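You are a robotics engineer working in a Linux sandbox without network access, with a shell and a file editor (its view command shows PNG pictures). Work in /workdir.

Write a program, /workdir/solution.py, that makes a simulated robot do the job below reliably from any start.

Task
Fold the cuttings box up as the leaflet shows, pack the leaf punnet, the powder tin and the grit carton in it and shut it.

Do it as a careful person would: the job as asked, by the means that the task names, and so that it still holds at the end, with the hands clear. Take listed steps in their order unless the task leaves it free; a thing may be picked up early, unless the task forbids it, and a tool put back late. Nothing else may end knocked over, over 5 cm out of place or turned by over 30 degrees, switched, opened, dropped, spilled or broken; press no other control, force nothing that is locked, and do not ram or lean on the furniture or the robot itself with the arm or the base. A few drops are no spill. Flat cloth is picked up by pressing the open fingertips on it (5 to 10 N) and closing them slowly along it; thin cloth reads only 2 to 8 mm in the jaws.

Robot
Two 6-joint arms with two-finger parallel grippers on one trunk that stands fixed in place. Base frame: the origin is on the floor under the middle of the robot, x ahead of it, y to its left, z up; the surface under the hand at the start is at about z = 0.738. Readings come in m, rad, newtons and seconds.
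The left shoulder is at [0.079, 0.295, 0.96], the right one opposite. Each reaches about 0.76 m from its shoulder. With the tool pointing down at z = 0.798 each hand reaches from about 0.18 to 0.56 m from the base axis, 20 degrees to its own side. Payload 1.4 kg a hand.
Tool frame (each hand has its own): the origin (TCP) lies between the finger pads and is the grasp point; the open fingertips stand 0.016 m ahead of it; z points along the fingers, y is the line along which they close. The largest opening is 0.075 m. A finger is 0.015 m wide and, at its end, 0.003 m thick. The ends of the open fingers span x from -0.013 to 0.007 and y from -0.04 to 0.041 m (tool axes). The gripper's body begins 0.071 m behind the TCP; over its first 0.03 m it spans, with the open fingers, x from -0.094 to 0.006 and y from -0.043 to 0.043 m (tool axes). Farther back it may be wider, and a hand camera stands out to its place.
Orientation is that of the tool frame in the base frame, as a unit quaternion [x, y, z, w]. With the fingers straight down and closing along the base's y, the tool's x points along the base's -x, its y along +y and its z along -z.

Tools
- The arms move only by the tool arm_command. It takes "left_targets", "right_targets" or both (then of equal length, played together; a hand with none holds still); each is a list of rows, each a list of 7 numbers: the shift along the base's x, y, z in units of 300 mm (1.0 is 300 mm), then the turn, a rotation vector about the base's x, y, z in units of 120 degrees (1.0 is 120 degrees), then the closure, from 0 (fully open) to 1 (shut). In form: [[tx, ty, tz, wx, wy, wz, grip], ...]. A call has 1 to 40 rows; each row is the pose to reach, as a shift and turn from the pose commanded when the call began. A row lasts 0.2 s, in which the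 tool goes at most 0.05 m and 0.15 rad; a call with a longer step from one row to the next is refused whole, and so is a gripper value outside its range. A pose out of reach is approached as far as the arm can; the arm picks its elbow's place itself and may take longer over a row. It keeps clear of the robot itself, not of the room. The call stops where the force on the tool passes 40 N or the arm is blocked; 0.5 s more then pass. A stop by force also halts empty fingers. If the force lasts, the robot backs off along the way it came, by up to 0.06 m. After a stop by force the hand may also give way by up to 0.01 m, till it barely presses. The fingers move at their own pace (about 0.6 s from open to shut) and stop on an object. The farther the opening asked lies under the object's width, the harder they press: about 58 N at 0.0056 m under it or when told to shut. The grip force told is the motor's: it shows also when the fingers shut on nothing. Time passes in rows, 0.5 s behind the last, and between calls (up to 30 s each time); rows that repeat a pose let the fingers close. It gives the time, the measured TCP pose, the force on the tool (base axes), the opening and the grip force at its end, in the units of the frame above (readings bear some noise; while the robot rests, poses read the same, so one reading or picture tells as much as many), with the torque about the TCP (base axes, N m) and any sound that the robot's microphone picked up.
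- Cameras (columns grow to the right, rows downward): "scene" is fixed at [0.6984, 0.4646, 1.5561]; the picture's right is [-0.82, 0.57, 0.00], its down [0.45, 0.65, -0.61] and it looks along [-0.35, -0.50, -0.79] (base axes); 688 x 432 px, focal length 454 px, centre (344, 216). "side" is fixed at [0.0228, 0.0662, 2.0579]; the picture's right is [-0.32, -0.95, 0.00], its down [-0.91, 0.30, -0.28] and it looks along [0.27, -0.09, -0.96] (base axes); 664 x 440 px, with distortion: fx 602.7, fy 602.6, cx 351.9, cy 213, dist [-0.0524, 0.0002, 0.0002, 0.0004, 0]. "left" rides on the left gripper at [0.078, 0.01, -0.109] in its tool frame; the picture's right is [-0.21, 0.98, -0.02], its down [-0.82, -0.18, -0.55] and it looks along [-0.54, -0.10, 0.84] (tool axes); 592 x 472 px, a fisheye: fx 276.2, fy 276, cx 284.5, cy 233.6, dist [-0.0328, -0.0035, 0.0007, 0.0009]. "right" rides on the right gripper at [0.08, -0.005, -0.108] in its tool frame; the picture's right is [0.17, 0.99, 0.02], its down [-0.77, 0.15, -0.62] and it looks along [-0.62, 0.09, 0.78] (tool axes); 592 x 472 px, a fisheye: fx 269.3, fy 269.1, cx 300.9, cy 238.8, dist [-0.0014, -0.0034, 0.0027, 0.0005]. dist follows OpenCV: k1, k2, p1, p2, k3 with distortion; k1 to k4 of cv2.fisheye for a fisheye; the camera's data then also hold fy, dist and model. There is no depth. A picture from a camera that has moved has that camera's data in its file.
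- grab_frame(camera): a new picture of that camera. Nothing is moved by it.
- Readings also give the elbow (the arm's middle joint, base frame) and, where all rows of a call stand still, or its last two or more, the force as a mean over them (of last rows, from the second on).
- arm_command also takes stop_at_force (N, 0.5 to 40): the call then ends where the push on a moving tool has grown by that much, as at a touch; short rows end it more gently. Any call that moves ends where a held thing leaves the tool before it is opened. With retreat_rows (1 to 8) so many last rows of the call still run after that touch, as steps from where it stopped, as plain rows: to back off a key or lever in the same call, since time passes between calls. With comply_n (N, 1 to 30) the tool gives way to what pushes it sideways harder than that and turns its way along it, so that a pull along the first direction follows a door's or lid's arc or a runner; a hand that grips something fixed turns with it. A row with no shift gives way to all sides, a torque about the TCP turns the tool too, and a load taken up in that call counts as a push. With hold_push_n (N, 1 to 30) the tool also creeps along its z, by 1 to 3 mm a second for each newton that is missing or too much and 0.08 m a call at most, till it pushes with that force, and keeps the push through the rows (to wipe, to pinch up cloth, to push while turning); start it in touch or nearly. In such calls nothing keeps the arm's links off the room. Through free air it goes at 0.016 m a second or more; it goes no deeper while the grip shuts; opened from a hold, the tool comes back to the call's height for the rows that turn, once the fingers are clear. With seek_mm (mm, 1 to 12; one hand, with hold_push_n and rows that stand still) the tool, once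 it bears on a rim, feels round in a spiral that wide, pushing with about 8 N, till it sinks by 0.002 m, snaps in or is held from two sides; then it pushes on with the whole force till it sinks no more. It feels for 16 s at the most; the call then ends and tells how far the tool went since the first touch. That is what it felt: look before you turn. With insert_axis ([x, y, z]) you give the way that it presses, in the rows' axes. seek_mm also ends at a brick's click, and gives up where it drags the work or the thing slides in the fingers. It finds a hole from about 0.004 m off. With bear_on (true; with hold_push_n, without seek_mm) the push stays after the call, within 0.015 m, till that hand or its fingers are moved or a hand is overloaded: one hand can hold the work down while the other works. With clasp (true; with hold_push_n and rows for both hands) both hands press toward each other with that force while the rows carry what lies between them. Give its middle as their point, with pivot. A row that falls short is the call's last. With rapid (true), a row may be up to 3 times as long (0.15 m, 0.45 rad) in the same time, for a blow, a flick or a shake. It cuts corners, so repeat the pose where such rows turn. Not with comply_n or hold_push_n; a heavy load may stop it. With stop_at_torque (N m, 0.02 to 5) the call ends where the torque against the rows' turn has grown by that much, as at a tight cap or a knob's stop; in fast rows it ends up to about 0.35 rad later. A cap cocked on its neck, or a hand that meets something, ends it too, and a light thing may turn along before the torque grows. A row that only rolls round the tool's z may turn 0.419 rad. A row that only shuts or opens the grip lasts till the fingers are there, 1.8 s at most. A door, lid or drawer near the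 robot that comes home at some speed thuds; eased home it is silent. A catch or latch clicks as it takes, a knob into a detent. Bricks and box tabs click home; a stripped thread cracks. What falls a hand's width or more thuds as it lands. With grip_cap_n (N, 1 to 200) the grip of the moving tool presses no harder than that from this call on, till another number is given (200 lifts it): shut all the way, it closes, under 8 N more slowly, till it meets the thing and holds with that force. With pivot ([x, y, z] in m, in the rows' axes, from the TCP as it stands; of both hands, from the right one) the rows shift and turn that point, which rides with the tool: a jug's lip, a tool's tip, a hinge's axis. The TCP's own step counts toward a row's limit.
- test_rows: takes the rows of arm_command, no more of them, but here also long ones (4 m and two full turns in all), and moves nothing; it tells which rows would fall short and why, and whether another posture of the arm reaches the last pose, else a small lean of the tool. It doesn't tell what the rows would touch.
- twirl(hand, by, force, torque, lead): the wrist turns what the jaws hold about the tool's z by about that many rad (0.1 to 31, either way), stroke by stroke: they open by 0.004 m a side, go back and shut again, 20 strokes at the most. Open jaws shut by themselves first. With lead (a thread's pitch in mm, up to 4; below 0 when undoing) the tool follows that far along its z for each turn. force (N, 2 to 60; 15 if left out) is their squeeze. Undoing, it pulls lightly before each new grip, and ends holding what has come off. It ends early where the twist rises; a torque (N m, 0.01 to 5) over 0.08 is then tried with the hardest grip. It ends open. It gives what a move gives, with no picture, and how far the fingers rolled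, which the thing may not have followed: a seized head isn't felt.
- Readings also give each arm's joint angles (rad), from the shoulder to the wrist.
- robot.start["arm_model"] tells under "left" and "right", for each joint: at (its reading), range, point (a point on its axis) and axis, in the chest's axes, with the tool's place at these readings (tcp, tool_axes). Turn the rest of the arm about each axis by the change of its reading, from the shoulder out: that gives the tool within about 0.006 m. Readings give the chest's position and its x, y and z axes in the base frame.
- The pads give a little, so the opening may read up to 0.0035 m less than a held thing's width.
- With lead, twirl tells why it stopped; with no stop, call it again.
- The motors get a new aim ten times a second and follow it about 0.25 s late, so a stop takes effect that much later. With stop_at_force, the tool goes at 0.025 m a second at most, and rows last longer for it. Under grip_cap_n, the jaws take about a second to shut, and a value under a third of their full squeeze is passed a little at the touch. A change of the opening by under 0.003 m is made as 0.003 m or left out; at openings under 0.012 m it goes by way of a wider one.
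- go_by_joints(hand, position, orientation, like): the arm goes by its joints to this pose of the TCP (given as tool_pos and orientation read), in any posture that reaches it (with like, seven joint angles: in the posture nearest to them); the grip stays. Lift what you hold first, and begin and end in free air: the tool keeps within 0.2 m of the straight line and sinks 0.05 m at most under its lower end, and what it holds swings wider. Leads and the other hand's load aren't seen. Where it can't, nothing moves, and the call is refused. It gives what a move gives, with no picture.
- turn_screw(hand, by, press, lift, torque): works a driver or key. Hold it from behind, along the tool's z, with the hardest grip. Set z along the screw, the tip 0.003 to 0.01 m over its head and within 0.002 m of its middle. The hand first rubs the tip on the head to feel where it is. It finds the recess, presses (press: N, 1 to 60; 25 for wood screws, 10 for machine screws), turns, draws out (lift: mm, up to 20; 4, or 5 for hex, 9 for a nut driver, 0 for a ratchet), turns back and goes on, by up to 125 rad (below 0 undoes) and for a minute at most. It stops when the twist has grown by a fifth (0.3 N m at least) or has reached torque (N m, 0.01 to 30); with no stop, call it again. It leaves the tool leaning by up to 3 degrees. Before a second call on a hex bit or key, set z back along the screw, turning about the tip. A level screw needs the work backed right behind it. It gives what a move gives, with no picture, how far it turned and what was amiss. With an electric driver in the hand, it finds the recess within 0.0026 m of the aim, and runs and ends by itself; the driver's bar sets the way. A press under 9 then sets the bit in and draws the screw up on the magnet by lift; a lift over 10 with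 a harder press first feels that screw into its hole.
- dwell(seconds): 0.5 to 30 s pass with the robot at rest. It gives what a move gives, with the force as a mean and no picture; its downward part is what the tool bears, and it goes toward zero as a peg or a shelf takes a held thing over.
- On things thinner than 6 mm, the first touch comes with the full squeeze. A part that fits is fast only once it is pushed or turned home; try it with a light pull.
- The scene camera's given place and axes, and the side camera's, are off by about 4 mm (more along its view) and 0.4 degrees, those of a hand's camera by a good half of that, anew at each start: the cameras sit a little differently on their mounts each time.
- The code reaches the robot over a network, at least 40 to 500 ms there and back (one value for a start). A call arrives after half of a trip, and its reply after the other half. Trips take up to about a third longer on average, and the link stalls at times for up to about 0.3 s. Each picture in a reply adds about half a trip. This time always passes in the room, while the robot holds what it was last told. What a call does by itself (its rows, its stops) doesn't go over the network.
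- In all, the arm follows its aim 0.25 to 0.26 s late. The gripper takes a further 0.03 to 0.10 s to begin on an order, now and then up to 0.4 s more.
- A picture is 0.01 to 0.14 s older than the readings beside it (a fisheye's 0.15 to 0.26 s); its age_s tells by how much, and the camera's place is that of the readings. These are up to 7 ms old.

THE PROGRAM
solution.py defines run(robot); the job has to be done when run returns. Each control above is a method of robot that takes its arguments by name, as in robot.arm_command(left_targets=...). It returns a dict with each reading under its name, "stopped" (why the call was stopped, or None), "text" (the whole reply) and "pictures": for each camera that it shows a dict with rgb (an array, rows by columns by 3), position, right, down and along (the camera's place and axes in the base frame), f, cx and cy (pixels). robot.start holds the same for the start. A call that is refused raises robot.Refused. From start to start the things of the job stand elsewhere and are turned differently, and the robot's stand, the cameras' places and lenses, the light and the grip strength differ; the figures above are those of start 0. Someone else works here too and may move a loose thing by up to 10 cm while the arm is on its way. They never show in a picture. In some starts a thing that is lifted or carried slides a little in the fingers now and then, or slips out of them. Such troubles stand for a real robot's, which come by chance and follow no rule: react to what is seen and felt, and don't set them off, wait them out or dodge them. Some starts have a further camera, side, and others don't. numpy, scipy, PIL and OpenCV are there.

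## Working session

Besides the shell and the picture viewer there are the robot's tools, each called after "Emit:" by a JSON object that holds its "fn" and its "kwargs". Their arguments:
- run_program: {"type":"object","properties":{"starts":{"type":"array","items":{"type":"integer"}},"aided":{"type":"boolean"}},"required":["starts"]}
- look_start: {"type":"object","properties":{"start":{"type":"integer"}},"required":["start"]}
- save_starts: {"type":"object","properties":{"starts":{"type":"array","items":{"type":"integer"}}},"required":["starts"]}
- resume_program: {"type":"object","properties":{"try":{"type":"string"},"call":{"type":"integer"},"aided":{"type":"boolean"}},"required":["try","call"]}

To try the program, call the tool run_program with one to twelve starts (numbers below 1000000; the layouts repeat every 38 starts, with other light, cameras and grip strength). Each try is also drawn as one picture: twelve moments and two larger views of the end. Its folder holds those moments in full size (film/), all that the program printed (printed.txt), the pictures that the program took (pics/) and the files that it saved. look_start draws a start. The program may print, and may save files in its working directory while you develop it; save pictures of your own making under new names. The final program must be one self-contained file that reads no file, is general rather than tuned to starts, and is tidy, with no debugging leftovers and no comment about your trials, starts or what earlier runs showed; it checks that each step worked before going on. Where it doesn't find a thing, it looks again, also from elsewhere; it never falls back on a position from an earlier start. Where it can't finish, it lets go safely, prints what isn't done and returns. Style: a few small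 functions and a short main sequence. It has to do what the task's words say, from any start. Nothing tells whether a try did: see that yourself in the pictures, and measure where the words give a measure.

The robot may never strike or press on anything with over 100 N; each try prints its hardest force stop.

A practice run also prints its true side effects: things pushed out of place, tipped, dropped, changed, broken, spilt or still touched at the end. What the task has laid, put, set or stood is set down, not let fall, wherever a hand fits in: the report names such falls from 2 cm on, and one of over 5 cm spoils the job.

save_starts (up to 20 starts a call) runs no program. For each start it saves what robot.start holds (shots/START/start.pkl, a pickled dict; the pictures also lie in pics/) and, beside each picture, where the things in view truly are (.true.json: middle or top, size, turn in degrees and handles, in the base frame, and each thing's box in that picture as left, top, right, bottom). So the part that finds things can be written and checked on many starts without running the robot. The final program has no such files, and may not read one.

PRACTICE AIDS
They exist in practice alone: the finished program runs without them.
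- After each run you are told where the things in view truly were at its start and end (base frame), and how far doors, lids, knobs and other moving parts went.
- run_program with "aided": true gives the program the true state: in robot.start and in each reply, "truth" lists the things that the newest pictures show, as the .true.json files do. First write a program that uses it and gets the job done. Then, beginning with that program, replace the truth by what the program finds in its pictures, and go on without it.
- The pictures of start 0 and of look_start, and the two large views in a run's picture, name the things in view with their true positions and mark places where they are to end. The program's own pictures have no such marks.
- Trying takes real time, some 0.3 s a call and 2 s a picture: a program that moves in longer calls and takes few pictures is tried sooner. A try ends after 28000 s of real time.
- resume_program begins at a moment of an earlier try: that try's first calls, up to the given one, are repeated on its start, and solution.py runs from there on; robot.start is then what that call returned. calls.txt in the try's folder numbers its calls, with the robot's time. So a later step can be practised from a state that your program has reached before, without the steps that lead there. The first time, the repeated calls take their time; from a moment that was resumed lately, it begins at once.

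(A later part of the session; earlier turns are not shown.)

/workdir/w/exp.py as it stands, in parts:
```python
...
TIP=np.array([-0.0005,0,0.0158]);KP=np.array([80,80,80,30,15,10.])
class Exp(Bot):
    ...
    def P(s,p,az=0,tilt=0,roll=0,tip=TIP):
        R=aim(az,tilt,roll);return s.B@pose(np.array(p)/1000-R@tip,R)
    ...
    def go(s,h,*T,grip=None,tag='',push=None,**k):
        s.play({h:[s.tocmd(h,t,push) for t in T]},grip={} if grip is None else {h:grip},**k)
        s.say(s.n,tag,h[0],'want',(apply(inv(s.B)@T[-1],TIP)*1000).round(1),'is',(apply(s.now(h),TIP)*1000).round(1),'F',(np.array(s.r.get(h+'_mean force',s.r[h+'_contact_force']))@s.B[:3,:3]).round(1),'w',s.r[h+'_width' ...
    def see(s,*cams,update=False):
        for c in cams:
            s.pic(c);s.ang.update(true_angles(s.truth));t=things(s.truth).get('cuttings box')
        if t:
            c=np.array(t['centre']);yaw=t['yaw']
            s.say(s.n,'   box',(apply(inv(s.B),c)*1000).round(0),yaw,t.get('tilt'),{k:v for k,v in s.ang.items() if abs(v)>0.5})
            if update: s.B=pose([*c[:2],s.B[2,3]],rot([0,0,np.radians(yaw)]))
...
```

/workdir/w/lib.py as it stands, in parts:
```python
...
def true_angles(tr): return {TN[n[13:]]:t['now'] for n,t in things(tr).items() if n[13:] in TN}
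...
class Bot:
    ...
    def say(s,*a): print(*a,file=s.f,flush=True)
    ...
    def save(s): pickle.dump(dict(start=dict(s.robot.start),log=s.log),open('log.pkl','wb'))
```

Emit:
{"fn": "run_program", "kwargs": {"starts": [0], "aided": true}}

```text
start 0: the program ran to its end; ended at 77 s after 33 calls; force stops 0; side effects: flat box lid is still touched; picture: runs/007_start0/film.png
truly, at the start (base frame, m): cuttings box middle [0.387, 0.072, 0.739], turned -174.0 degrees; leaf punnet middle [0.358, -0.304, 0.748], turned 26.0 degrees; cuttings box inside top [0.387, 0.07, 0.741], turned -174.0 degrees; powder tin middle [0.362, 0.353, 0.748], turned -54.0 degrees; grit carton middle [0.577, 0.16, 0.748], turned -134.0 degrees; cuttings box right lid wing middle [0.311, -0.124, 0.739], turned to 0.0 degrees (shut 90.0, open 0.0); cuttings box right back ear middle [0.29, -0.033, 0.739], turned to 0.0 degrees (shut 90.0, open 0.0); cuttings box lid middle [0.406, -0.111, 0.739], turned to -0.0 degrees (shut 90.0, open 0.0); cuttings box back wall middle [0.397, -0.022, 0.739], turned to -0.0 degrees (shut 90.0, open 0.0); cuttings box inner wall middle [0.371, 0.223, 0.739], turned to -0.0 degrees (shut 90.0, open 0.0); cuttings box lid flap middle [0.415, -0.196, 0.739], turned to 0.0 degrees (shut 90.0, open 0.0); cuttings box wall top middle [0.374, 0.195, 0.739], turned to -0.0 degrees (shut 90.0, open 0.0); cuttings box right side middle [0.28, 0.061, 0.739], turned to -0.0 degrees (shut 90.0, open 0.0); cuttings box front wall middle [0.377, 0.166, 0.739], turned to -0.0 degrees (shut 90.0, open 0.0); cuttings box right front ear middle [0.27, 0.155, 0.739], turned to -0.0 degrees (shut 90.0, open 0.0); cuttings box left lid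 wing middle [0.502, -0.104, 0.739], turned to 0.0 degrees (shut 90.0, open 0.0)
truly, at the end (base frame, m): cuttings box middle [0.387, 0.072, 0.739], turned -174.0 degrees; leaf punnet middle [0.358, -0.304, 0.748], turned 26.0 degrees; cuttings box inside top [0.387, 0.07, 0.741], turned -174.0 degrees; powder tin middle [0.362, 0.353, 0.748], turned -54.0 degrees; grit carton middle [0.577, 0.16, 0.748], turned -134.0 degrees; cuttings box lid middle [0.406, -0.111, 0.739], turned to 0.0 degrees (shut 90.0, open 0.0); cuttings box back wall middle [0.397, -0.022, 0.739], turned to -0.0 degrees (shut 90.0, open 0.0); cuttings box lid flap middle [0.415, -0.196, 0.739], turned to 0.0 degrees (shut 90.0, open 0.0); cuttings box right lid wing middle [0.311, -0.125, 0.739], turned to 0.0 degrees (shut 90.0, open 0.0); cuttings box left lid wing middle [0.502, -0.104, 0.739], turned to 0.0 degrees (shut 90.0, open 0.0); cuttings box right back ear middle [0.29, -0.033, 0.739], turned to -0.0 degrees (shut 90.0, open 0.0); cuttings box left back ear middle [0.503, -0.011, 0.739], turned to -0.0 degrees (shut 90.0, open 0.0); cuttings box right side middle [0.28, 0.061, 0.739], turned to -0.0 degrees (shut 90.0, open 0.0); cuttings box left side middle [0.493, 0.083, 0.739], turned to -0.0 degrees (shut 90.0, open 0.0); cuttings box front wall middle [0.377, 0.166, 0.739], turned to -0.0 degrees (shut 90.0, open 0.0); cuttings box right front ear middle [0.27, 0.155, 0.739], turned to 0.0 degrees (shut 90.0, open 0.0)
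truly, parts that move: cuttings box right lid wing turns from 90 (shut) to 0 (open) degrees: 0 at the start, 0 to 0 on the way, 0 at the end; cuttings box right back ear turns from 90 (shut) to 0 (open) degrees: 0 at the start, 0 to 0 on the way, -0 at the end; cuttings box lid turns from 90 (shut) to 0 (open) degrees: -0 at the start, -0 to -0 on the way, 0 at the end; cuttings box back wall turns from 90 (shut) to 0 (open) degrees: -0 at the start, -0 to -0 on the way, -0 at the end; cuttings box inner wall turns from 90 (shut) to 0 (open) degrees: -0 at the start, -0 to -0 on the way, -0 at the end; cuttings box lid flap turns from 90 (shut) to 0 (open) degrees: 0 at the start, 0 to 0 on the way, 0 at the end; cuttings box wall top turns from 90 (shut) to 0 (open) degrees: -0 at the start, -0 to -0 on the way, -0 at the end; cuttings box right side turns from 90 (shut) to 0 (open) degrees: -0 at the start, -0 to -0 on the way, -0 at the end
```

```bash
cd /workdir && cat $(ls -d runs/* | tail -1)/log.txt
```

```text
1  r want [  0. 300. 120.] is [  0.2 298.5 121.7] F [ 6.5 -1.9  0.1] w 0.0
2  l want [  0. 150.  30.] is [ -2.2 150.4  31.8] F [ 3.1 -4.   2.5] w 0.0
3  l want [  0. 150.   4.] is [ -0.1 148.6   3.2] F [ 1.  -1.3  1.4] w 0.0
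4  l want [  0. 150.   4.] is [  0.7 148.5   1.6] F [-1.5 -0.5  4.3] w 0.0
5  l want [  0. 150.   4.] is [  0.8 147.7  -0.3] F [ 1.1 -2.3  9.9] w 0.0
6  l want [  0. 150.   4.] is [  1.9 147.5  -2.1] F [ 1.6 -3.1 14.5] w 0.0
7  r want [  0. 298.  20.] is [ -0.8 298.7  21.8] F [ 2.2 -1.4  1.7] w 0.0
8  r want [  0. 298.   1.] is [  0.9 298.6   0.7] F [ 0.6 -0.   1.4] w 0.0
9    box [ 0. -0.  1.] -174.0 0 {}
10  r want [  0. 292.   1.] is [  0.4 290.7   0.9] F [-2.4  2.6 -0.4] w 0.0
11  r want [  0. 292.   1.] is [ -0.8 289.6   1.1] F [0.1 4.  0.8] w 0.0
12  r want [  0. 292.   1.] is [ -0.7 288.9   1.5] F [-0.8  6.9  0.3] w 0.0
13    box [ 0. -0.  1.] -174.0 0 {}
14  r want [  0.  291.3   8.6] is [  1.4 287.9   3.6] F [-1.2  4.9 -0.5] w 0.0
15    box [ 0. -0.  1.] -174.0 0 {}
16  r want [  0.  289.3  16. ] is [  5.6 272.6  13.9] F [-3.4  1.  -1.4] w 0.0
17    box [ 0. -0.  1.] -174.0 0 {}
18  r want [  0.  281.7  29.3] is [  6.3 268.   24.4] F [-2.4  1.  -1.7] w 0.0
19    box [ 0. -0.  1.] -174.0 0 {}
20  r want [  0. 265.  22.] is [ -0.2 265.   21.4] F [-3.2  0.9 -1.2] w 0.0
21    box [ 0. -0.  1.] -174.0 0 {}
22  r want [  0. 251.  22.] is [  1.7 252.2  19.7] F [-2.8  0.8 -1.5] w 0.0
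23    box [ 0. -0.  1.] -174.0 0 {}
24  r want [  0. 300.  25.] is [ -1.1 299.5  27.7] F [ 2.8 -0.6  1.6] w 0.0
25    box [ 0. -0.  1.] -174.0 0 {}
26    box [ 0. -0.  1.] -174.0 0 {}
27  r want [  0. 230.  25.] is [ -0.9 230.9  25. ] F [ 1.9 -0.3  1.3] w 0.0
28    box [ 0. -0.  1.] -174.0 0 {}
29  r want [  0. 300.  25.] is [  1.3 298.6  25.9] F [ 3.7 -0.9 -1.5] w 0.0
30    box [ 0. -0.  1.] -174.0 0 {}
31    box [ 0. -0.  1.] -174.0 0 {}
```

```bash
cd /workdir && cat > solution.py <<'E'
import sys;sys.path.insert(0,'/workdir/w')
from exp import *
def run(robot):
    b=Exp(robot,0);P=b.P;F,B='left','right'
    b.go(B,P((0,300,120),0,0,180),grip=1)
    b.go(F,P((0,140,30),110,45,200),grip=1)
    for f in(1,15): b.go(F,P((0,140,4),110,45,200),hold=3,speed=.05,push=(0,0,-f))
    def lift(tag,e,d,O,grip,tip,f=8):
        e=np.array([*e,0.]);d=np.array([*d,0.]);Z=np.array([0,0,1.])
        b.say('---',tag)
        b.go(B,P(e-8*d+60*Z,*O,tip=tip),P(e-8*d+10*Z,*O,tip=tip),grip=grip)
        b.go(B,P(e-6*d,*O,tip=tip),hold=2,speed=.05,push=-2*Z)
        b.go(B,P(e,*O,tip=tip),hold=2,speed=.03,push=f*d-2*Z)
        for z in(4,8,12,16):
            b.go(B,P(e+z*Z,*O,tip=tip),hold=2,speed=.02,push=f*d)
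        b.see(B)
        b.go(B,P(e-15*d+10*Z,*O,tip=tip),P(e-15*d+60*Z,*O,tip=tip));b.see(B)
    lift('A',(0,291),(0,-1),(-90,14,180),1,TIP)
    lift('B',(0,291),(0,-1),(-90,15,180),0.6,TIP+[0,-.016,0])
    lift('C',(-120,200),(1,0),(0,2,180),1,TIP+[.006,0,0])
    lift('D',(120,200),(-1,0),(180,35,90),0.6,TIP+[0,-.016,0])
    b.save()
E
```

```text
(no output)
```

Emit:
{"fn": "run_program", "kwargs": {"starts": [0], "aided": true}}

```text
start 0: the program ran to its end; ended at 68 s after 44 calls; force stops 0; side effects: flat box lid is still touched; picture: runs/008_start0/film.png
truly, at the start (base frame, m): cuttings box middle [0.387, 0.072, 0.739], turned -174.0 degrees; leaf punnet middle [0.358, -0.304, 0.748], turned 26.0 degrees; cuttings box inside top [0.387, 0.07, 0.741], turned -174.0 degrees; powder tin middle [0.362, 0.353, 0.748], turned -54.0 degrees; grit carton middle [0.577, 0.16, 0.748], turned -134.0 degrees; cuttings box right lid wing middle [0.311, -0.124, 0.739], turned to 0.0 degrees (shut 90.0, open 0.0); cuttings box right back ear middle [0.29, -0.033, 0.739], turned to 0.0 degrees (shut 90.0, open 0.0); cuttings box lid middle [0.406, -0.111, 0.739], turned to -0.0 degrees (shut 90.0, open 0.0); cuttings box back wall middle [0.397, -0.022, 0.739], turned to -0.0 degrees (shut 90.0, open 0.0); cuttings box inner wall middle [0.371, 0.223, 0.739], turned to -0.0 degrees (shut 90.0, open 0.0); cuttings box lid flap middle [0.415, -0.196, 0.739], turned to 0.0 degrees (shut 90.0, open 0.0); cuttings box wall top middle [0.374, 0.195, 0.739], turned to -0.0 degrees (shut 90.0, open 0.0); cuttings box right side middle [0.28, 0.061, 0.739], turned to -0.0 degrees (shut 90.0, open 0.0); cuttings box front wall middle [0.377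, 0.166, 0.739], turned to -0.0 degrees (shut 90.0, open 0.0); cuttings box right front ear middle [0.27, 0.155, 0.739], turned to -0.0 degrees (shut 90.0, open 0.0); cuttings box left lid wing middle [0.502, -0.104, 0.739], turned to 0.0 degrees (shut 90.0, open 0.0)
truly, at the end (base frame, m): cuttings box middle [0.387, 0.072, 0.739], turned -174.0 degrees; leaf punnet middle [0.358, -0.304, 0.748], turned 26.0 degrees; cuttings box inside top [0.387, 0.07, 0.741], turned -174.0 degrees; powder tin middle [0.362, 0.353, 0.748], turned -54.0 degrees; grit carton middle [0.577, 0.16, 0.748], turned -134.0 degrees; cuttings box back wall middle [0.397, -0.022, 0.739], turned to -0.0 degrees (shut 90.0, open 0.0); cuttings box lid middle [0.406, -0.111, 0.739], turned to 0.0 degrees (shut 90.0, open 0.0); cuttings box right back ear middle [0.29, -0.033, 0.739], turned to 0.0 degrees (shut 90.0, open 0.0); cuttings box right lid wing middle [0.311, -0.124, 0.739], turned to 0.0 degrees (shut 90.0, open 0.0); cuttings box left back ear middle [0.503, -0.011, 0.739], turned to 0.0 degrees (shut 90.0, open 0.0); cuttings box left lid wing middle [0.502, -0.104, 0.739], turned to 0.0 degrees (shut 90.0, open 0.0); cuttings box lid flap middle [0.415, -0.196, 0.739], turned to -0.0 degrees (shut 90.0, open 0.0); cuttings box right side middle [0.28, 0.061, 0.739], turned to 0.0 degrees (shut 90.0, open 0.0); cuttings box left side middle [0.493, 0.083, 0.739], turned to -0.0 degrees (shut 90.0, open 0.0); cuttings box front wall middle [0.377, 0.166, 0.739], turned to 0.0 degrees (shut 90.0, open 0.0); cuttings box right front ear middle [0.27, 0.155, 0.739], turned to 0.0 degrees (shut 90.0, open 0.0)
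truly, parts that move: cuttings box right lid wing turns from 90 (shut) to 0 (open) degrees: 0 at the start, 0 to 0 on the way, 0 at the end; cuttings box right back ear turns from 90 (shut) to 0 (open) degrees: 0 at the start, 0 to 0 on the way, 0 at the end; cuttings box lid turns from 90 (shut) to 0 (open) degrees: -0 at the start, -0 to 0.8 on the way, 0 at the end; cuttings box back wall turns from 90 (shut) to 0 (open) degrees: -0 at the start, -0 to -0 on the way, -0 at the end; cuttings box inner wall turns from 90 (shut) to 0 (open) degrees: -0 at the start, -0 to -0 on the way, -0 at the end; cuttings box lid flap turns from 90 (shut) to 0 (open) degrees: 0 at the start, 0 to 9 on the way, -0 at the end; cuttings box wall top turns from 90 (shut) to 0 (open) degrees: -0 at the start, -0 to -0 on the way, -0 at the end; cuttings box right side turns from 90 (shut) to 0 (open) degrees: -0 at the start, -0 to -0 on the way, 0 at the end
```

```bash
cd /workdir && cat $(ls -d runs/* | tail -1)/log.txt
```

```text
1  r want [  0. 300. 120.] is [  0.8 298.5 121.5] F [0.8 0.1 1.3] w 0.0
2  l want [  0. 140.  30.] is [ -1.4 140.6  32.1] F [ 2.5 -3.1  3. ] w 0.0
3  l want [  0. 140.   4.] is [ -0.1 138.9   3.2] F [-0.1 -0.2  2.2] w 0.0
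4  l want [  0. 140.   4.] is [  1.5 137.8  -1.8] F [ 0.9 -1.8 13.7] w 0.0
--- A
5  r want [  0. 299.  10.] is [ -1.4 299.3   9.7] F [ 0.5 -0.8  1.6] w 0.0
6  r want [  0. 297.  -0.] is [  0.6 298.4   0. ] F [1.7 0.4 4.5] w 0.0
7  r want [  0. 291.  -0.] is [  1.  288.9   0.3] F [-4.4  7.3  0.5] w 0.0
8  r want [  0. 291.   4.] is [  1.3 289.2   1.9] F [ 1.2  5.2 -1.6] w 0.0
9  r want [  0. 291.   8.] is [  1.4 289.    3.3] F [-1.5  5.3 -2.2] w 0.0
10  r want [  0. 291.  12.] is [  3.5 265.4  11.6] F [-0.5  0.6 -1.7] w 0.0
11  r want [  0. 291.  16.] is [  3.9 263.8  16.6] F [-0.6  0.7 -1.5] w 0.0
12    box [ 0. -0.  1.] -174.0 0 {'flap': 0.8}
13  r want [  0. 306.  60.] is [  1.2 303.4  56.8] F [-6.1  0.2 -3. ] w 0.0
14    box [ 0. -0.  1.] -174.0 0 {'flap': 0.7}
--- B
15  r want [  0.  283.5  14.1] is [  1.3 284.4  16.3] F [ 1.7 -0.1  1.7] w 0.03
16  r want [  0.  281.5   4.1] is [  2.5 283.5   4.4] F [0.1 1.1 3.4] w 0.03
17  r want [  0.  275.5   4.1] is [  2.5 272.5   4.8] F [4. 7. 2.] w 0.0305
18  r want [  0.  275.5   8.1] is [  2.6 272.7   5.3] F [ 0.3  5.4 -0.7] w 0.0305
19  r want [  0.  275.5  12.1] is [  3.1 272.6   7.3] F [-0.2  5.5 -2.5] w 0.0305
20  r want [  0.  275.5  16.1] is [  3.  272.3  10.2] F [-0.7  4.7 -2.8] w 0.0305
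21  r want [  0.  275.5  20.1] is [  2.9 271.9  14.1] F [-0.8  5.4 -2.6] w 0.0305
22    box [ 0. -0.  1.] -174.0 0 {'flap': 9.0, 'lid': 0.8}
23  r want [  0.  290.5  64.1] is [  2.7 289.8  61.4] F [ 6.2 -0.7 -0.7] w 0.03
24    box [ 0. -0.  1.] -174.0 0 {}
--- C
  LIMIT right [0.35 1.5  0.03 1.63 1.56 0.24]
  LIMIT right [0.35 1.59 0.03 1.54 1.56 0.24]
   call 25 ['right hand out of reach, approached as far as the arm can: row 5 (row 5: joint 4 at its end (1 is at the shoulder); short by 0.015 m and 0.017 rad)']
25  r want [-134.   200.     9.8] is [-113.2  237.2   74.1] F [4.  0.6 1.1] w 0.0
26  r want [-132.   200.    -0.2] is [ 21.9 269.2  44. ] F [-3.4 -0.4 -1. ] w 0.0
27  r want [-126.   200.    -0.2] is [ 45.8 265.3  36.6] F [-0.3  0.   0.4] w 0.0
28  r want [-126.   200.     3.8] is [ 44.4 264.4  45.1] F [-2.9  0.1 -1.7] w 0.0
29  r want [-126.   200.     7.8] is [ 45.2 264.3  47.8] F [-1.1  0.2 -2.2] w 0.0
30  r want [-126.   200.    11.8] is [ 44.4 264.3  52.7] F [-2.   0.2 -1.8] w 0.0
31  r want [-126.   200.    15.8] is [ 45.3 264.5  56.5] F [-0.4  0.3 -1.7] w 0.0
32    box [ 0. -0.  1.] -174.0 0 {}
  LIMIT right [0.35 1.47 0.11 1.59 1.56 0.23]
   call 33 ['right hand out of reach, approached as far as the arm can: row 6 (row 6: joint 4 at its end (1 is at the shoulder); short by 0.025 m and 0.017 rad)']
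33  r want [-141.   200.    59.8] is [-111.7  238.8   70.3] F [-2.2 -0.3 -2.6] w 0.0
34    box [ 0. -0.  1.] -174.0 0 {}
--- D
  LIMIT right [ 0.68 -0.15  2.88 -0.12  1.88  2.06]
  LIMIT right [ 0.69  0.23  2.94 -0.56  1.89  2.06]
   call 35 ['right hand out of reach, approached as far as the arm can: row 11 (row 11: joint 3 at its end (1 is at the shoulder); short by 0.028 m and 0.122 rad)']
35  r want [114.9 200.   19.2] is [162.2 260.9  62.9] F [-1.4  0.2  0.6] w 0.03
   call 36 ['right hand out of reach, approached as far as the arm can: row 2 (row 2: joint 3 at its end (1 is at the shoulder); short by 0.009 m and 0.0 rad)']
36  r want [112.9 200.    9.2] is [164.8 262.5  54.4] F [ 1.3 -0.4  0.7] w 0.03
37  r want [106.9 200.    9.2] is [127.  258.8  75.1] F [1.4 0.9 1.4] w 0.03
38  r want [106.9 200.   13.2] is [123.9 255.8  82.8] F [ 1.9 -0.3 -0.8] w 0.03
39  r want [106.9 200.   17.2] is [123.5 255.7  86.7] F [ 0.4  1.  -1.8] w 0.03
40  r want [106.9 200.   21.2] is [123.9 257.1  91.2] F [-0.1 -1.2 -2.2] w 0.03
41  r want [106.9 200.   25.2] is [124.7 257.1  94.2] F [-0.2 -0.3 -2.7] w 0.03
42    box [ 0. -0.  1.] -174.0 0 {}
  LIMIT right [ 0.71  0.21  2.96 -0.56  1.9   2.08]
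  LIMIT right [ 0.7  -0.18  2.89 -0.11  1.9   2.08]
43  r want [121.9 200.   69.2] is [173.2 260.1 116.6] F [-2.2 -0.5  0. ] w 0.03
44    box [ 0. -0.  1.] -174.0 0 {}
```

```bash
cd /workdir
cat > solution.py <<'E'
import sys;sys.path.insert(0,'/workdir/w')
from exp import *
def run(robot):
    b=Exp(robot,0);P=b.P;F,B='left','right'
    b.go(B,P((0,300,120),0,0,180),grip=0)
    b.go(F,P((0,140,30),110,45,200),grip=1)
    for f in(1,15): b.go(F,P((0,140,4),110,45,200),hold=3,speed=.05,push=(0,0,-f))
    Z=np.array([0,0,1.]);e=np.array([0,291,0.]);d=np.array([0,-1,0.]);O=(-90,15,180);tip=TIP+[0,-.016,0];L=43
    b.go(B,P(e-8*d+60*Z,*O,tip=tip),P(e-8*d+10*Z,*O,tip=tip),grip=.6)
    b.go(B,P(e-6*d,*O,tip=tip),hold=2,speed=.05,push=-2*Z)
    b.go(B,P(e,*O,tip=tip),hold=2,speed=.03,push=8*d-2*Z)
    for a in(10,20,30,40,50,60):
        c,s=np.cos(np.radians(a)),np.sin(np.radians(a));r=-c*d+s*Z;t=s*d+c*Z
        b.go(B,P(e+L*d+L*r,-90,15+a/3,180,tip=tip),hold=1,speed=.03,push=-7*r+1.5*t);b.see(B)
    b.go(B,P(e+L*d+60*r,-90,35,180,tip=tip));b.see(B)
    b.go(B,P((0,300,30),-90,35,180),P((0,300,5),-90,35,180),grip=1);b.see(B)
    robot.dwell(seconds=10);b.see(B)
    for y,z,t in((250,25,10),(235,25,45),(222,17,65)):
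        b.go(B,P((0,275,5),-90,35,180),P((0,y+10,z),-90,t,180),P((0,y,z),-90,t,180),speed=.05,hold=2);b.see(B)
        b.go(B,P((0,y+20,z+3),-90,t,180),P((0,295,8),-90,35,180),speed=.05);b.see(B)
        robot.dwell(seconds=20);b.see(B)
    b.save()
E
```

```text
(no output)
```

Emit:
{"fn": "run_program", "kwargs": {"starts": [0], "aided": true}}

```text
start 0: the program ran to its end; ended at 117 s after 43 calls; force stops 0; side effects: flat box lid is still touched; picture: runs/009_start0/film.png
truly, at the start (base frame, m): cuttings box middle [0.387, 0.072, 0.739], turned -174.0 degrees; leaf punnet middle [0.358, -0.304, 0.748], turned 26.0 degrees; cuttings box inside top [0.387, 0.07, 0.741], turned -174.0 degrees; powder tin middle [0.362, 0.353, 0.748], turned -54.0 degrees; grit carton middle [0.577, 0.16, 0.748], turned -134.0 degrees; cuttings box right lid wing middle [0.311, -0.124, 0.739], turned to 0.0 degrees (shut 90.0, open 0.0); cuttings box right back ear middle [0.29, -0.033, 0.739], turned to 0.0 degrees (shut 90.0, open 0.0); cuttings box lid middle [0.406, -0.111, 0.739], turned to -0.0 degrees (shut 90.0, open 0.0); cuttings box back wall middle [0.397, -0.022, 0.739], turned to -0.0 degrees (shut 90.0, open 0.0); cuttings box inner wall middle [0.371, 0.223, 0.739], turned to -0.0 degrees (shut 90.0, open 0.0); cuttings box lid flap middle [0.415, -0.196, 0.739], turned to 0.0 degrees (shut 90.0, open 0.0); cuttings box wall top middle [0.374, 0.195, 0.739], turned to -0.0 degrees (shut 90.0, open 0.0); cuttings box right side middle [0.28, 0.061, 0.739], turned to -0.0 degrees (shut 90.0, open 0.0); cuttings box front wall middle [0.377, 0.166, 0.739], turned to -0.0 degrees (shut 90.0, open 0.0); cuttings box right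 front ear middle [0.27, 0.155, 0.739], turned to -0.0 degrees (shut 90.0, open 0.0); cuttings box left lid wing middle [0.502, -0.104, 0.739], turned to 0.0 degrees (shut 90.0, open 0.0)
truly, at the end (base frame, m): cuttings box middle [0.387, 0.072, 0.739], turned -174.0 degrees; leaf punnet middle [0.358, -0.304, 0.748], turned 26.0 degrees; cuttings box inside top [0.387, 0.07, 0.741], turned -174.0 degrees; powder tin middle [0.362, 0.353, 0.748], turned -54.0 degrees; grit carton middle [0.577, 0.16, 0.748], turned -134.0 degrees; cuttings box back wall middle [0.397, -0.022, 0.739], turned to -0.0 degrees (shut 90.0, open 0.0); cuttings box lid flap middle [0.415, -0.196, 0.739], turned to -0.0 degrees (shut 90.0, open 0.0); cuttings box lid middle [0.406, -0.111, 0.739], turned to 0.0 degrees (shut 90.0, open 0.0); cuttings box right back ear middle [0.29, -0.033, 0.739], turned to -0.0 degrees (shut 90.0, open 0.0); cuttings box right lid wing middle [0.311, -0.124, 0.739], turned to 0.0 degrees (shut 90.0, open 0.0); cuttings box left back ear middle [0.503, -0.011, 0.739], turned to -0.0 degrees (shut 90.0, open 0.0); cuttings box left lid wing middle [0.502, -0.104, 0.739], turned to 0.0 degrees (shut 90.0, open 0.0); cuttings box right side middle [0.28, 0.061, 0.739], turned to 0.0 degrees (shut 90.0, open 0.0); cuttings box left side middle [0.493, 0.083, 0.739], turned to -0.0 degrees (shut 90.0, open 0.0); cuttings box front wall middle [0.377, 0.166, 0.739], turned to -0.0 degrees (shut 90.0, open 0.0); cuttings box right front ear middle [0.27, 0.155, 0.739], turned to 0.0 degrees (shut 90.0, open 0.0)
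truly, parts that move: cuttings box right lid wing turns from 90 (shut) to 0 (open) degrees: 0 at the start, 0 to 0 on the way, 0 at the end; cuttings box right back ear turns from 90 (shut) to 0 (open) degrees: 0 at the start, 0 to 0 on the way, -0 at the end; cuttings box lid turns from 90 (shut) to 0 (open) degrees: -0 at the start, -0 to -0 on the way, 0 at the end; cuttings box back wall turns from 90 (shut) to 0 (open) degrees: -0 at the start, -0 to -0 on the way, -0 at the end; cuttings box inner wall turns from 90 (shut) to 0 (open) degrees: -0 at the start, -0 to -0 on the way, -0 at the end; cuttings box lid flap turns from 90 (shut) to 0 (open) degrees: 0 at the start, 0 to 3.1 on the way, -0 at the end; cuttings box wall top turns from 90 (shut) to 0 (open) degrees: -0 at the start, -0 to -0 on the way, -0 at the end; cuttings box right side turns from 90 (shut) to 0 (open) degrees: -0 at the start, -0 to -0 on the way, 0 at the end
```

```bash
cd /workdir && cat $(ls -d runs/* | tail -1)/log.txt
```

```text
1  r want [  0. 300. 120.] is [  0.8 298.5 121.5] F [0.8 0.  1.3] w 0.075
2  l want [  0. 140.  30.] is [ -1.8 140.5  32.3] F [ 4.  -4.8  3.4] w 0.0
3  l want [  0. 140.   4.] is [ -0.3 138.4   3.4] F [-0.1 -0.4  1.9] w 0.0
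4  l want [  0. 140.   4.] is [  1.6 137.5  -2. ] F [ 1.1 -2.9 13.9] w 0.0
5  r want [  0.  283.5  14.1] is [ -1.  282.8  15.2] F [ 0.6 -0.2  2. ] w 0.0305
6  r want [  0.  281.5   4.1] is [  1.3 283.3   4.3] F [-2.   0.2  4.2] w 0.0302
7  r want [  0.  275.5   4.1] is [  1.8 272.5   5.1] F [-0.2  6.3  2.2] w 0.0307
8  r want [  0.  275.2  12.5] is [  1.9 273.2   8.6] F [ 0.4  3.9 -2. ] w 0.0307
9    box [ 0. -0.  1.] -174.0 0 {'flap': 3.1}
10  r want [  0.  273.5  20.6] is [  3.5 253.7  18.9] F [ 0.5  1.5 -1.3] w 0.0305
11    box [ 0. -0.  1.] -174.0 0 {}
12  r want [  0.  270.7  28.3] is [  5.1 249.4  26.9] F [ 3.3 -0.6  0.3] w 0.0305
13    box [ 0. -0.  1.] -174.0 0 {}
14  r want [  0.  266.9  35.2] is [  6.3 248.9  31.1] F [ 0.4  0.1 -0.7] w 0.0305
15    box [ 0. -0.  1.] -174.0 0 {}
16  r want [  0.  262.   41.3] is [  7.8 246.7  35.3] F [-1.4  0.  -1.5] w 0.0305
17    box [ 0. -0.  1.] -174.0 0 {}
18  r want [  0.  256.4  46.4] is [  8.9 246.2  38.2] F [ 1.2 -0.7  0.5] w 0.0305
19    box [ 0. -0.  1.] -174.0 0 {}
20  r want [  0.  264.9  61.1] is [  0.2 262.9  59.7] F [-3.3  1.  -1.7] w 0.0305
21    box [ 0. -0.  1.] -174.0 0 {}
22  r want [  0. 300.   5.] is [ -0.3 297.9   6.2] F [0.9 0.9 0.7] w 0.0
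23    box [ 0. -0.  1.] -174.0 0 {}
24    box [ 0. -0.  1.] -174.0 0 {}
25  r want [  0. 250.  25.] is [  0.5 250.8  23.3] F [ 1.2  0.2 -0.5] w 0.0
26    box [ 0. -0.  1.] -174.0 0 {}
27  r want [  0. 295.   8.] is [  1.3 295.3   8.5] F [ 5.4 -3.   2.3] w 0.0
28    box [ 0. -0.  1.] -174.0 0 {}
29    box [ 0. -0.  1.] -174.0 0 {}
30  r want [  0. 235.  25.] is [  0.9 237.6  23.7] F [-2.3  1.1 -1.1] w 0.0
31    box [ 0. -0.  1.] -174.0 0 {}
32  r want [  0. 295.   8.] is [ -0.2 294.4   8.9] F [ 0.7 -0.8  1.5] w 0.0
33    box [ 0. -0.  1.] -174.0 0 {}
34    box [ 0. -0.  1.] -174.0 0 {}
   call 35 ['the right forearm leant on something, up to 8 N']
35  r want [  0. 222.  17.] is [ -2.8 224.5  22. ] F [-0.1  0.9  1.2] w 0.0
36    box [ 0. -0.  1.] -174.0 0 {}
37  r want [  0. 295.   8.] is [  1.5 294.8   7.4] F [-6.   2.2 -2.8] w 0.0
38    box [ 0. -0.  1.] -174.0 0 {}
39    box [ 0. -0.  1.] -174.0 0 {}
```

```bash
cd /workdir && cat > solution.py <<'E'
import sys;sys.path.insert(0,'/workdir/w')
from exp import *
def run(robot):
    b=Exp(robot,0);P=b.P;F,B='left','right'
    b.go(B,P((0,300,120),0,0,180),grip=0)
    b.go(F,P((0,140,30),110,45,200),grip=1)
    for f in(1,22): b.go(F,P((0,140,4),110,45,200),hold=3,speed=.05,push=(0,0,-f))
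    Z=np.array([0,0,1.]);e=np.array([0,291,0.]);d=np.array([0,-1,0.]);tip=TIP+[0,-.016,0];L=43
    b.see(B)
    for tilt in(6,15,25,40):
      for f in(4,8,14):
        O=(-90,tilt,180)
        b.go(B,P(e-8*d+20*Z,*O,tip=tip),P(e-8*d+8*Z,*O,tip=tip),grip=.6)
        b.go(B,P(e-5*d,*O,tip=tip),hold=1,speed=.05,push=-2*Z)
        b.go(B,P(e,*O,tip=tip),hold=1,speed=.03,push=f*d-2*Z)
        A=[true_angles(b.r['truth']).get('flap')]
        for z in(5,9,13,17):
            b.go(B,P(e+z*Z,*O,tip=tip),speed=.03,push=f*d);A.append(true_angles(b.r['truth']).get('flap'))
        b.see(B);b.say('RES',tilt,f,A,b.ang['flap'],b.r[B+'_contact_force'])
    b.save()
E
```

```text
(no output)
```

Emit:
{"fn": "run_program", "kwargs": {"starts": [0], "aided": true}}

```text
start 0: the program ran to its end; ended at 114 s after 101 calls; force stops 0; side effects: flat box lid is still touched; flat box flap is still touched; picture: runs/010_start0/film.png
truly, at the start (base frame, m): cuttings box middle [0.387, 0.072, 0.739], turned -174.0 degrees; leaf punnet middle [0.358, -0.304, 0.748], turned 26.0 degrees; cuttings box inside top [0.387, 0.07, 0.741], turned -174.0 degrees; powder tin middle [0.362, 0.353, 0.748], turned -54.0 degrees; grit carton middle [0.577, 0.16, 0.748], turned -134.0 degrees; cuttings box right lid wing middle [0.311, -0.124, 0.739], turned to 0.0 degrees (shut 90.0, open 0.0); cuttings box right back ear middle [0.29, -0.033, 0.739], turned to 0.0 degrees (shut 90.0, open 0.0); cuttings box lid middle [0.406, -0.111, 0.739], turned to -0.0 degrees (shut 90.0, open 0.0); cuttings box back wall middle [0.397, -0.022, 0.739], turned to -0.0 degrees (shut 90.0, open 0.0); cuttings box inner wall middle [0.371, 0.223, 0.739], turned to -0.0 degrees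 (shut 90.0, open 0.0); cuttings box lid flap middle [0.415, -0.196, 0.739], turned to 0.0 degrees (shut 90.0, open 0.0); cuttings box wall top middle [0.374, 0.195, 0.739], turned to -0.0 degrees (shut 90.0, open 0.0); cuttings box right side middle [0.28, 0.061, 0.739], turned to -0.0 degrees (shut 90.0, open 0.0); cuttings box front wall middle [0.377, 0.166, 0.739], turned to -0.0 degrees (shut 90.0, open 0.0); cuttings box right front ear middle [0.27, 0.155, 0.739], turned to -0.0 degrees (shut 90.0, open 0.0); cuttings box left lid wing middle [0.502, -0.104, 0.739], turned to 0.0 degrees (shut 90.0, open 0.0)
truly, at the end (base frame, m): cuttings box middle [0.387, 0.072, 0.739], turned -174.0 degrees; leaf punnet middle [0.358, -0.304, 0.748], turned 26.0 degrees; cuttings box inside top [0.387, 0.07, 0.741], turned -174.0 degrees; powder tin middle [0.362, 0.353, 0.748], turned -54.0 degrees; grit carton middle [0.577, 0.16, 0.748], turned -134.0 degrees; cuttings box lid flap middle [0.415, -0.195, 0.744], turned to 13.7 degrees (shut 90.0, open 0.0); cuttings box back wall middle [0.397, -0.022, 0.739], turned to -0.0 degrees (shut 90.0, open 0.0); cuttings box lid middle [0.406, -0.111, 0.739], turned to 0.0 degrees (shut 90.0, open 0.0); cuttings box right back ear middle [0.29, -0.033, 0.739], turned to -0.0 degrees (shut 90.0, open 0.0); cuttings box right lid wing middle [0.311, -0.124, 0.739], turned to 0.1 degrees (shut 90.0, open 0.0); cuttings box left back ear middle [0.503, -0.011, 0.739], turned to -0.0 degrees (shut 90.0, open 0.0); cuttings box left lid wing middle [0.502, -0.104, 0.739], turned to 0.1 degrees (shut 90.0, open 0.0); cuttings box right side middle [0.28, 0.061, 0.739], turned to 0.0 degrees (shut 90.0, open 0.0); cuttings box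 left side middle [0.493, 0.083, 0.739], turned to -0.0 degrees (shut 90.0, open 0.0); cuttings box front wall middle [0.377, 0.166, 0.739], turned to 0.0 degrees (shut 90.0, open 0.0); cuttings box right front ear middle [0.27, 0.155, 0.739], turned to 0.0 degrees (shut 90.0, open 0.0)
truly, parts that move: cuttings box right lid wing turns from 90 (shut) to 0 (open) degrees: 0 at the start, 0 to 0.1 on the way, 0.1 at the end; cuttings box right back ear turns from 90 (shut) to 0 (open) degrees: 0 at the start, 0 to 0 on the way, -0 at the end; cuttings box lid turns from 90 (shut) to 0 (open) degrees: -0 at the start, -0 to 0.2 on the way, 0 at the end; cuttings box back wall turns from 90 (shut) to 0 (open) degrees: -0 at the start, -0 to -0 on the way, -0 at the end; cuttings box inner wall turns from 90 (shut) to 0 (open) degrees: -0 at the start, -0 to -0 on the way, -0 at the end; cuttings box lid flap turns from 90 (shut) to 0 (open) degrees: 0 at the start, 0 to 15.4 on the way, 13.7 at the end; cuttings box wall top turns from 90 (shut) to 0 (open) degrees: -0 at the start, -0 to -0 on the way, -0 at the end; cuttings box right side turns from 90 (shut) to 0 (open) degrees: -0 at the start, -0 to -0 on the way, 0 at the end
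```

```bash
cd /workdir && grep -E 'RES|call' $(ls -d runs/* | tail -1)/log.txt
```

```text
RES 6 4 [0.0, 0.8, 4.5, 0.5, 0.5] 0.5 [0.1, -0.1, -1.0]
RES 6 8 [0.4, 3.1, 6.5, 9.9, -0.0] -0.0 [-0.4, -0.2, -1.6]
RES 6 14 [-0.0, 1.6, 6.1, 10.5, 15.4] 15.4 [1.5, -9.3, -1.8]
RES 15 4 [0.1, 2.4, 4.9, 2.3, 2.3] 2.3 [1.5, 0.0, -0.9]
RES 15 8 [1.8, 2.0, 5.6, 9.6, 13.0] 13.0 [2.1, -5.9, -6.1]
RES 15 14 [0.5, 2.4, 4.9, 9.3, 15.1] 15.1 [3.2, -8.6, -4.5]
RES 25 4 [1.0, 1.6, 4.9, 2.5, 2.5] 2.5 [-0.5, -0.3, -0.9]
RES 25 8 [2.3, 2.4, 5.1, 10.1, 13.1] 13.1 [1.7, -4.6, -3.0]
RES 25 14 [1.2, 1.2, 4.9, 9.9, 14.5] 14.5 [-0.2, -9.3, -1.3]
RES 40 4 [0.9, 0.9, 1.7, 1.7, 1.7] 1.7 [0.1, 0.2, -0.6]
RES 40 8 [1.5, 2.0, 6.1, 9.7, 2.4] 2.4 [-2.5, 0.1, -0.8]
RES 40 14 [2.2, 2.1, 4.2, 8.7, 13.4] 13.7 [2.8, -11.6, -3.8]
```

```bash
cd /workdir
cat > solution.py <<'E'
import sys;sys.path.insert(0,'/workdir/w')
from exp import *
def run(robot):
    b=Exp(robot,0);P=b.P;F,B='left','right'
    b.go(B,P((0,300,120),0,0,180),grip=0)
    b.go(F,P((0,150,30),110,45,200),grip=1)
    for f in(1,24): b.go(F,P((0,150,4),110,45,200),hold=3,speed=.05,push=(0,0,-f))
    Z=np.array([0,0,1.]);e=np.array([0,291,0.]);d=np.array([0,-1,0.]);O=(-90,15,180);tip=TIP+[0,-.016,0];L=43
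    b.go(B,P(e-8*d+60*Z,*O,tip=tip),P(e-8*d+10*Z,*O,tip=tip),grip=.6)
    b.go(B,P(e-6*d,*O,tip=tip),hold=2,speed=.05,push=-2*Z)
    b.go(B,P(e,*O,tip=tip),hold=2,speed=.03,push=16*d-2*Z)
    for a in(10,20,30,40,50,60):
        c,s=np.cos(np.radians(a)),np.sin(np.radians(a));r=-c*d+s*Z;t=s*d+c*Z
        b.go(B,P(e+L*d+L*r,-90,15,180,tip=tip),hold=1,speed=.03,push=-16*r);b.see(B)
    b.go(B,P(e+L*d+60*r,-90,35,180,tip=tip));b.see(B)
    b.go(B,P((0,300,30),-90,35,180),P((0,300,5),-90,35,180),grip=1);b.see(B)
    robot.dwell(seconds=10);b.see(B)
    for y,z,t in((250,25,10),(235,25,45),(222,17,55)):
        b.go(B,P((0,280,5),-90,35,180),P((0,y+10,z),-90,t,180),P((0,y,z),-90,t,180),speed=.05,hold=2);b.see(B)
        b.go(B,P((0,y+20,z+3),-90,t,180),P((0,295,8),-90,35,180),speed=.05);b.see(B)
        robot.dwell(seconds=20);b.see(B)
    b.save()
E
```

```text
(no output)
```

Emit:
{"fn": "run_program", "kwargs": {"starts": [0], "aided": true}}

```text
start 0: the program ran to its end; ended at 118 s after 43 calls; force stops 0; side effects: flat box lid is still touched; picture: runs/011_start0/film.png
truly, at the start (base frame, m): cuttings box middle [0.387, 0.072, 0.739], turned -174.0 degrees; leaf punnet middle [0.358, -0.304, 0.748], turned 26.0 degrees; cuttings box inside top [0.387, 0.07, 0.741], turned -174.0 degrees; powder tin middle [0.362, 0.353, 0.748], turned -54.0 degrees; grit carton middle [0.577, 0.16, 0.748], turned -134.0 degrees; cuttings box right lid wing middle [0.311, -0.124, 0.739], turned to 0.0 degrees (shut 90.0, open 0.0); cuttings box right back ear middle [0.29, -0.033, 0.739], turned to 0.0 degrees (shut 90.0, open 0.0); cuttings box lid middle [0.406, -0.111, 0.739], turned to -0.0 degrees (shut 90.0, open 0.0); cuttings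 box back wall middle [0.397, -0.022, 0.739], turned to -0.0 degrees (shut 90.0, open 0.0); cuttings box inner wall middle [0.371, 0.223, 0.739], turned to -0.0 degrees (shut 90.0, open 0.0); cuttings box lid flap middle [0.415, -0.196, 0.739], turned to 0.0 degrees (shut 90.0, open 0.0); cuttings box wall top middle [0.374, 0.195, 0.739], turned to -0.0 degrees (shut 90.0, open 0.0); cuttings box right side middle [0.28, 0.061, 0.739], turned to -0.0 degrees (shut 90.0, open 0.0); cuttings box front wall middle [0.377, 0.166, 0.739], turned to -0.0 degrees (shut 90.0, open 0.0); cuttings box right front ear middle [0.27, 0.155, 0.739], turned to -0.0 degrees (shut 90.0, open 0.0); cuttings box left lid wing middle [0.502, -0.104, 0.739], turned to 0.0 degrees (shut 90.0, open 0.0)
truly, at the end (base frame, m): cuttings box middle [0.387, 0.072, 0.739], turned -174.0 degrees; leaf punnet middle [0.358, -0.304, 0.748], turned 26.0 degrees; cuttings box inside top [0.387, 0.07, 0.741], turned -174.0 degrees; powder tin middle [0.362, 0.353, 0.748], turned -54.0 degrees; grit carton middle [0.577, 0.16, 0.748], turned -134.0 degrees; cuttings box lid flap middle [0.415, -0.196, 0.739], turned to 0.0 degrees (shut 90.0, open 0.0); cuttings box back wall middle [0.397, -0.022, 0.739], turned to -0.0 degrees (shut 90.0, open 0.0); cuttings box lid middle [0.406, -0.111, 0.739], turned to 0.0 degrees (shut 90.0, open 0.0); cuttings box right lid wing middle [0.311, -0.124, 0.739], turned to 0.1 degrees (shut 90.0, open 0.0); cuttings box right back ear middle [0.29, -0.033, 0.739], turned to -0.0 degrees (shut 90.0, open 0.0); cuttings box left lid wing middle [0.502, -0.104, 0.739], turned to 0.1 degrees (shut 90.0, open 0.0); cuttings box left back ear middle [0.503, -0.011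, 0.739], turned to -0.0 degrees (shut 90.0, open 0.0); cuttings box right side middle [0.28, 0.061, 0.739], turned to 0.0 degrees (shut 90.0, open 0.0); cuttings box left side middle [0.493, 0.083, 0.739], turned to -0.0 degrees (shut 90.0, open 0.0); cuttings box front wall middle [0.377, 0.166, 0.739], turned to -0.0 degrees (shut 90.0, open 0.0); cuttings box right front ear middle [0.27, 0.155, 0.739], turned to 0.0 degrees (shut 90.0, open 0.0)
truly, parts that move: cuttings box right lid wing turns from 90 (shut) to 0 (open) degrees: 0 at the start, 0 to 0.1 on the way, 0.1 at the end; cuttings box right back ear turns from 90 (shut) to 0 (open) degrees: 0 at the start, 0 to 0 on the way, -0 at the end; cuttings box lid turns from 90 (shut) to 0 (open) degrees: -0 at the start, -0 to -0 on the way, 0 at the end; cuttings box back wall turns from 90 (shut) to 0 (open) degrees: -0 at the start, -0 to -0 on the way, -0 at the end; cuttings box inner wall turns from 90 (shut) to 0 (open) degrees: -0 at the start, -0 to -0 on the way, -0 at the end; cuttings box lid flap turns from 90 (shut) to 0 (open) degrees: 0 at the start, 0 to 6.7 on the way, 0 at the end; cuttings box wall top turns from 90 (shut) to 0 (open) degrees: -0 at the start, -0 to -0 on the way, -0 at the end; cuttings box right side turns from 90 (shut) to 0 (open) degrees: -0 at the start, -0 to -0 on the way, 0 at the end
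```

```bash
cd /workdir && tail -n +7 $(ls -d runs/* | tail -1)/log.txt
```

```text
7  r want [  0.  275.5   4.1] is [  1.9 270.    5.2] F [-0.4 12.7  2.6] w 0.0312
8  r want [  0.  274.9  11.6] is [  2.1 269.9   5.3] F [-1.9 11.8  0.2] w 0.0312
9    box [ 0. -0.  1.] -174.0 0 {}
10  r want [  0.  273.   18.8] is [  2.7 270.2   5. ] F [-1.6 10.1 -0.2] w 0.0312
11    box [ 0. -0.  1.] -174.0 0 {}
12  r want [  0.  269.8  25.6] is [  3.  270.4   8.3] F [-4.   9.1 -2.4] w 0.0312
13    box [ 0. -0.  1.] -174.0 0 {'flap': 4.7}
14  r want [  0.  265.5  31.8] is [  3.4 270.6   7.9] F [-3.2  8.4 -1.3] w 0.031
15    box [ 0. -0.  1.] -174.0 0 {'flap': 4.5}
16  r want [  0.  260.2  37.1] is [  3.6 270.8   9.1] F [-4.4  7.3 -1.6] w 0.031
17    box [ 0. -0.  1.] -174.0 0 {'flap': 6.0}
18  r want [  0.  254.   41.4] is [  3.8 271.    9.5] F [-3.   7.5 -1.4] w 0.031
19    box [ 0. -0.  1.] -174.0 0 {'flap': 6.7}
20  r want [  0.  264.9  61.1] is [  0.2 265.6  60.4] F [-0.8 -1.2 -1. ] w 0.0305
21    box [ 0. -0.  1.] -174.0 0 {}
22  r want [  0. 300.   5.] is [ -0.5 298.1   6.5] F [ 1.2 -0.5  1.4] w 0.0
23    box [ 0. -0.  1.] -174.0 0 {}
24    box [ 0. -0.  1.] -174.0 0 {}
25  r want [  0. 250.  25.] is [ -0.2 250.6  24.8] F [ 1.8  0.9 -0.7] w 0.0
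26    box [ 0. -0.  1.] -174.0 0 {}
27  r want [  0. 295.   8.] is [  1.  294.9   9.6] F [ 5.8 -2.8  1.6] w 0.0
28    box [ 0. -0.  1.] -174.0 0 {}
29    box [ 0. -0.  1.] -174.0 0 {}
30  r want [  0. 235.  25.] is [  2.3 237.4  23.5] F [-1.8  1.1 -1. ] w 0.0
31    box [ 0. -0.  1.] -174.0 0 {}
32  r want [  0. 295.   8.] is [  0.5 294.1   9.7] F [ 3.5 -0.2 -0.5] w 0.0
33    box [ 0. -0.  1.] -174.0 0 {}
34    box [ 0. -0.  1.] -174.0 0 {}
35  r want [  0. 222.  17.] is [  0.1 223.6  17.5] F [-1.3  1.1 -0.1] w 0.0
36    box [ 0. -0.  1.] -174.0 0 {}
37  r want [  0. 295.   8.] is [  2.  292.9   7.3] F [ 4.5 -1.5  0.8] w 0.0
38    box [ 0. -0.  1.] -174.0 0 {}
39    box [ 0. -0.  1.] -174.0 0 {}
```

```bash
cd /workdir && sed -i 's/push=-16\*r)/push=-16*r+4*t)/' solution.py
```

```text
(no output)
```

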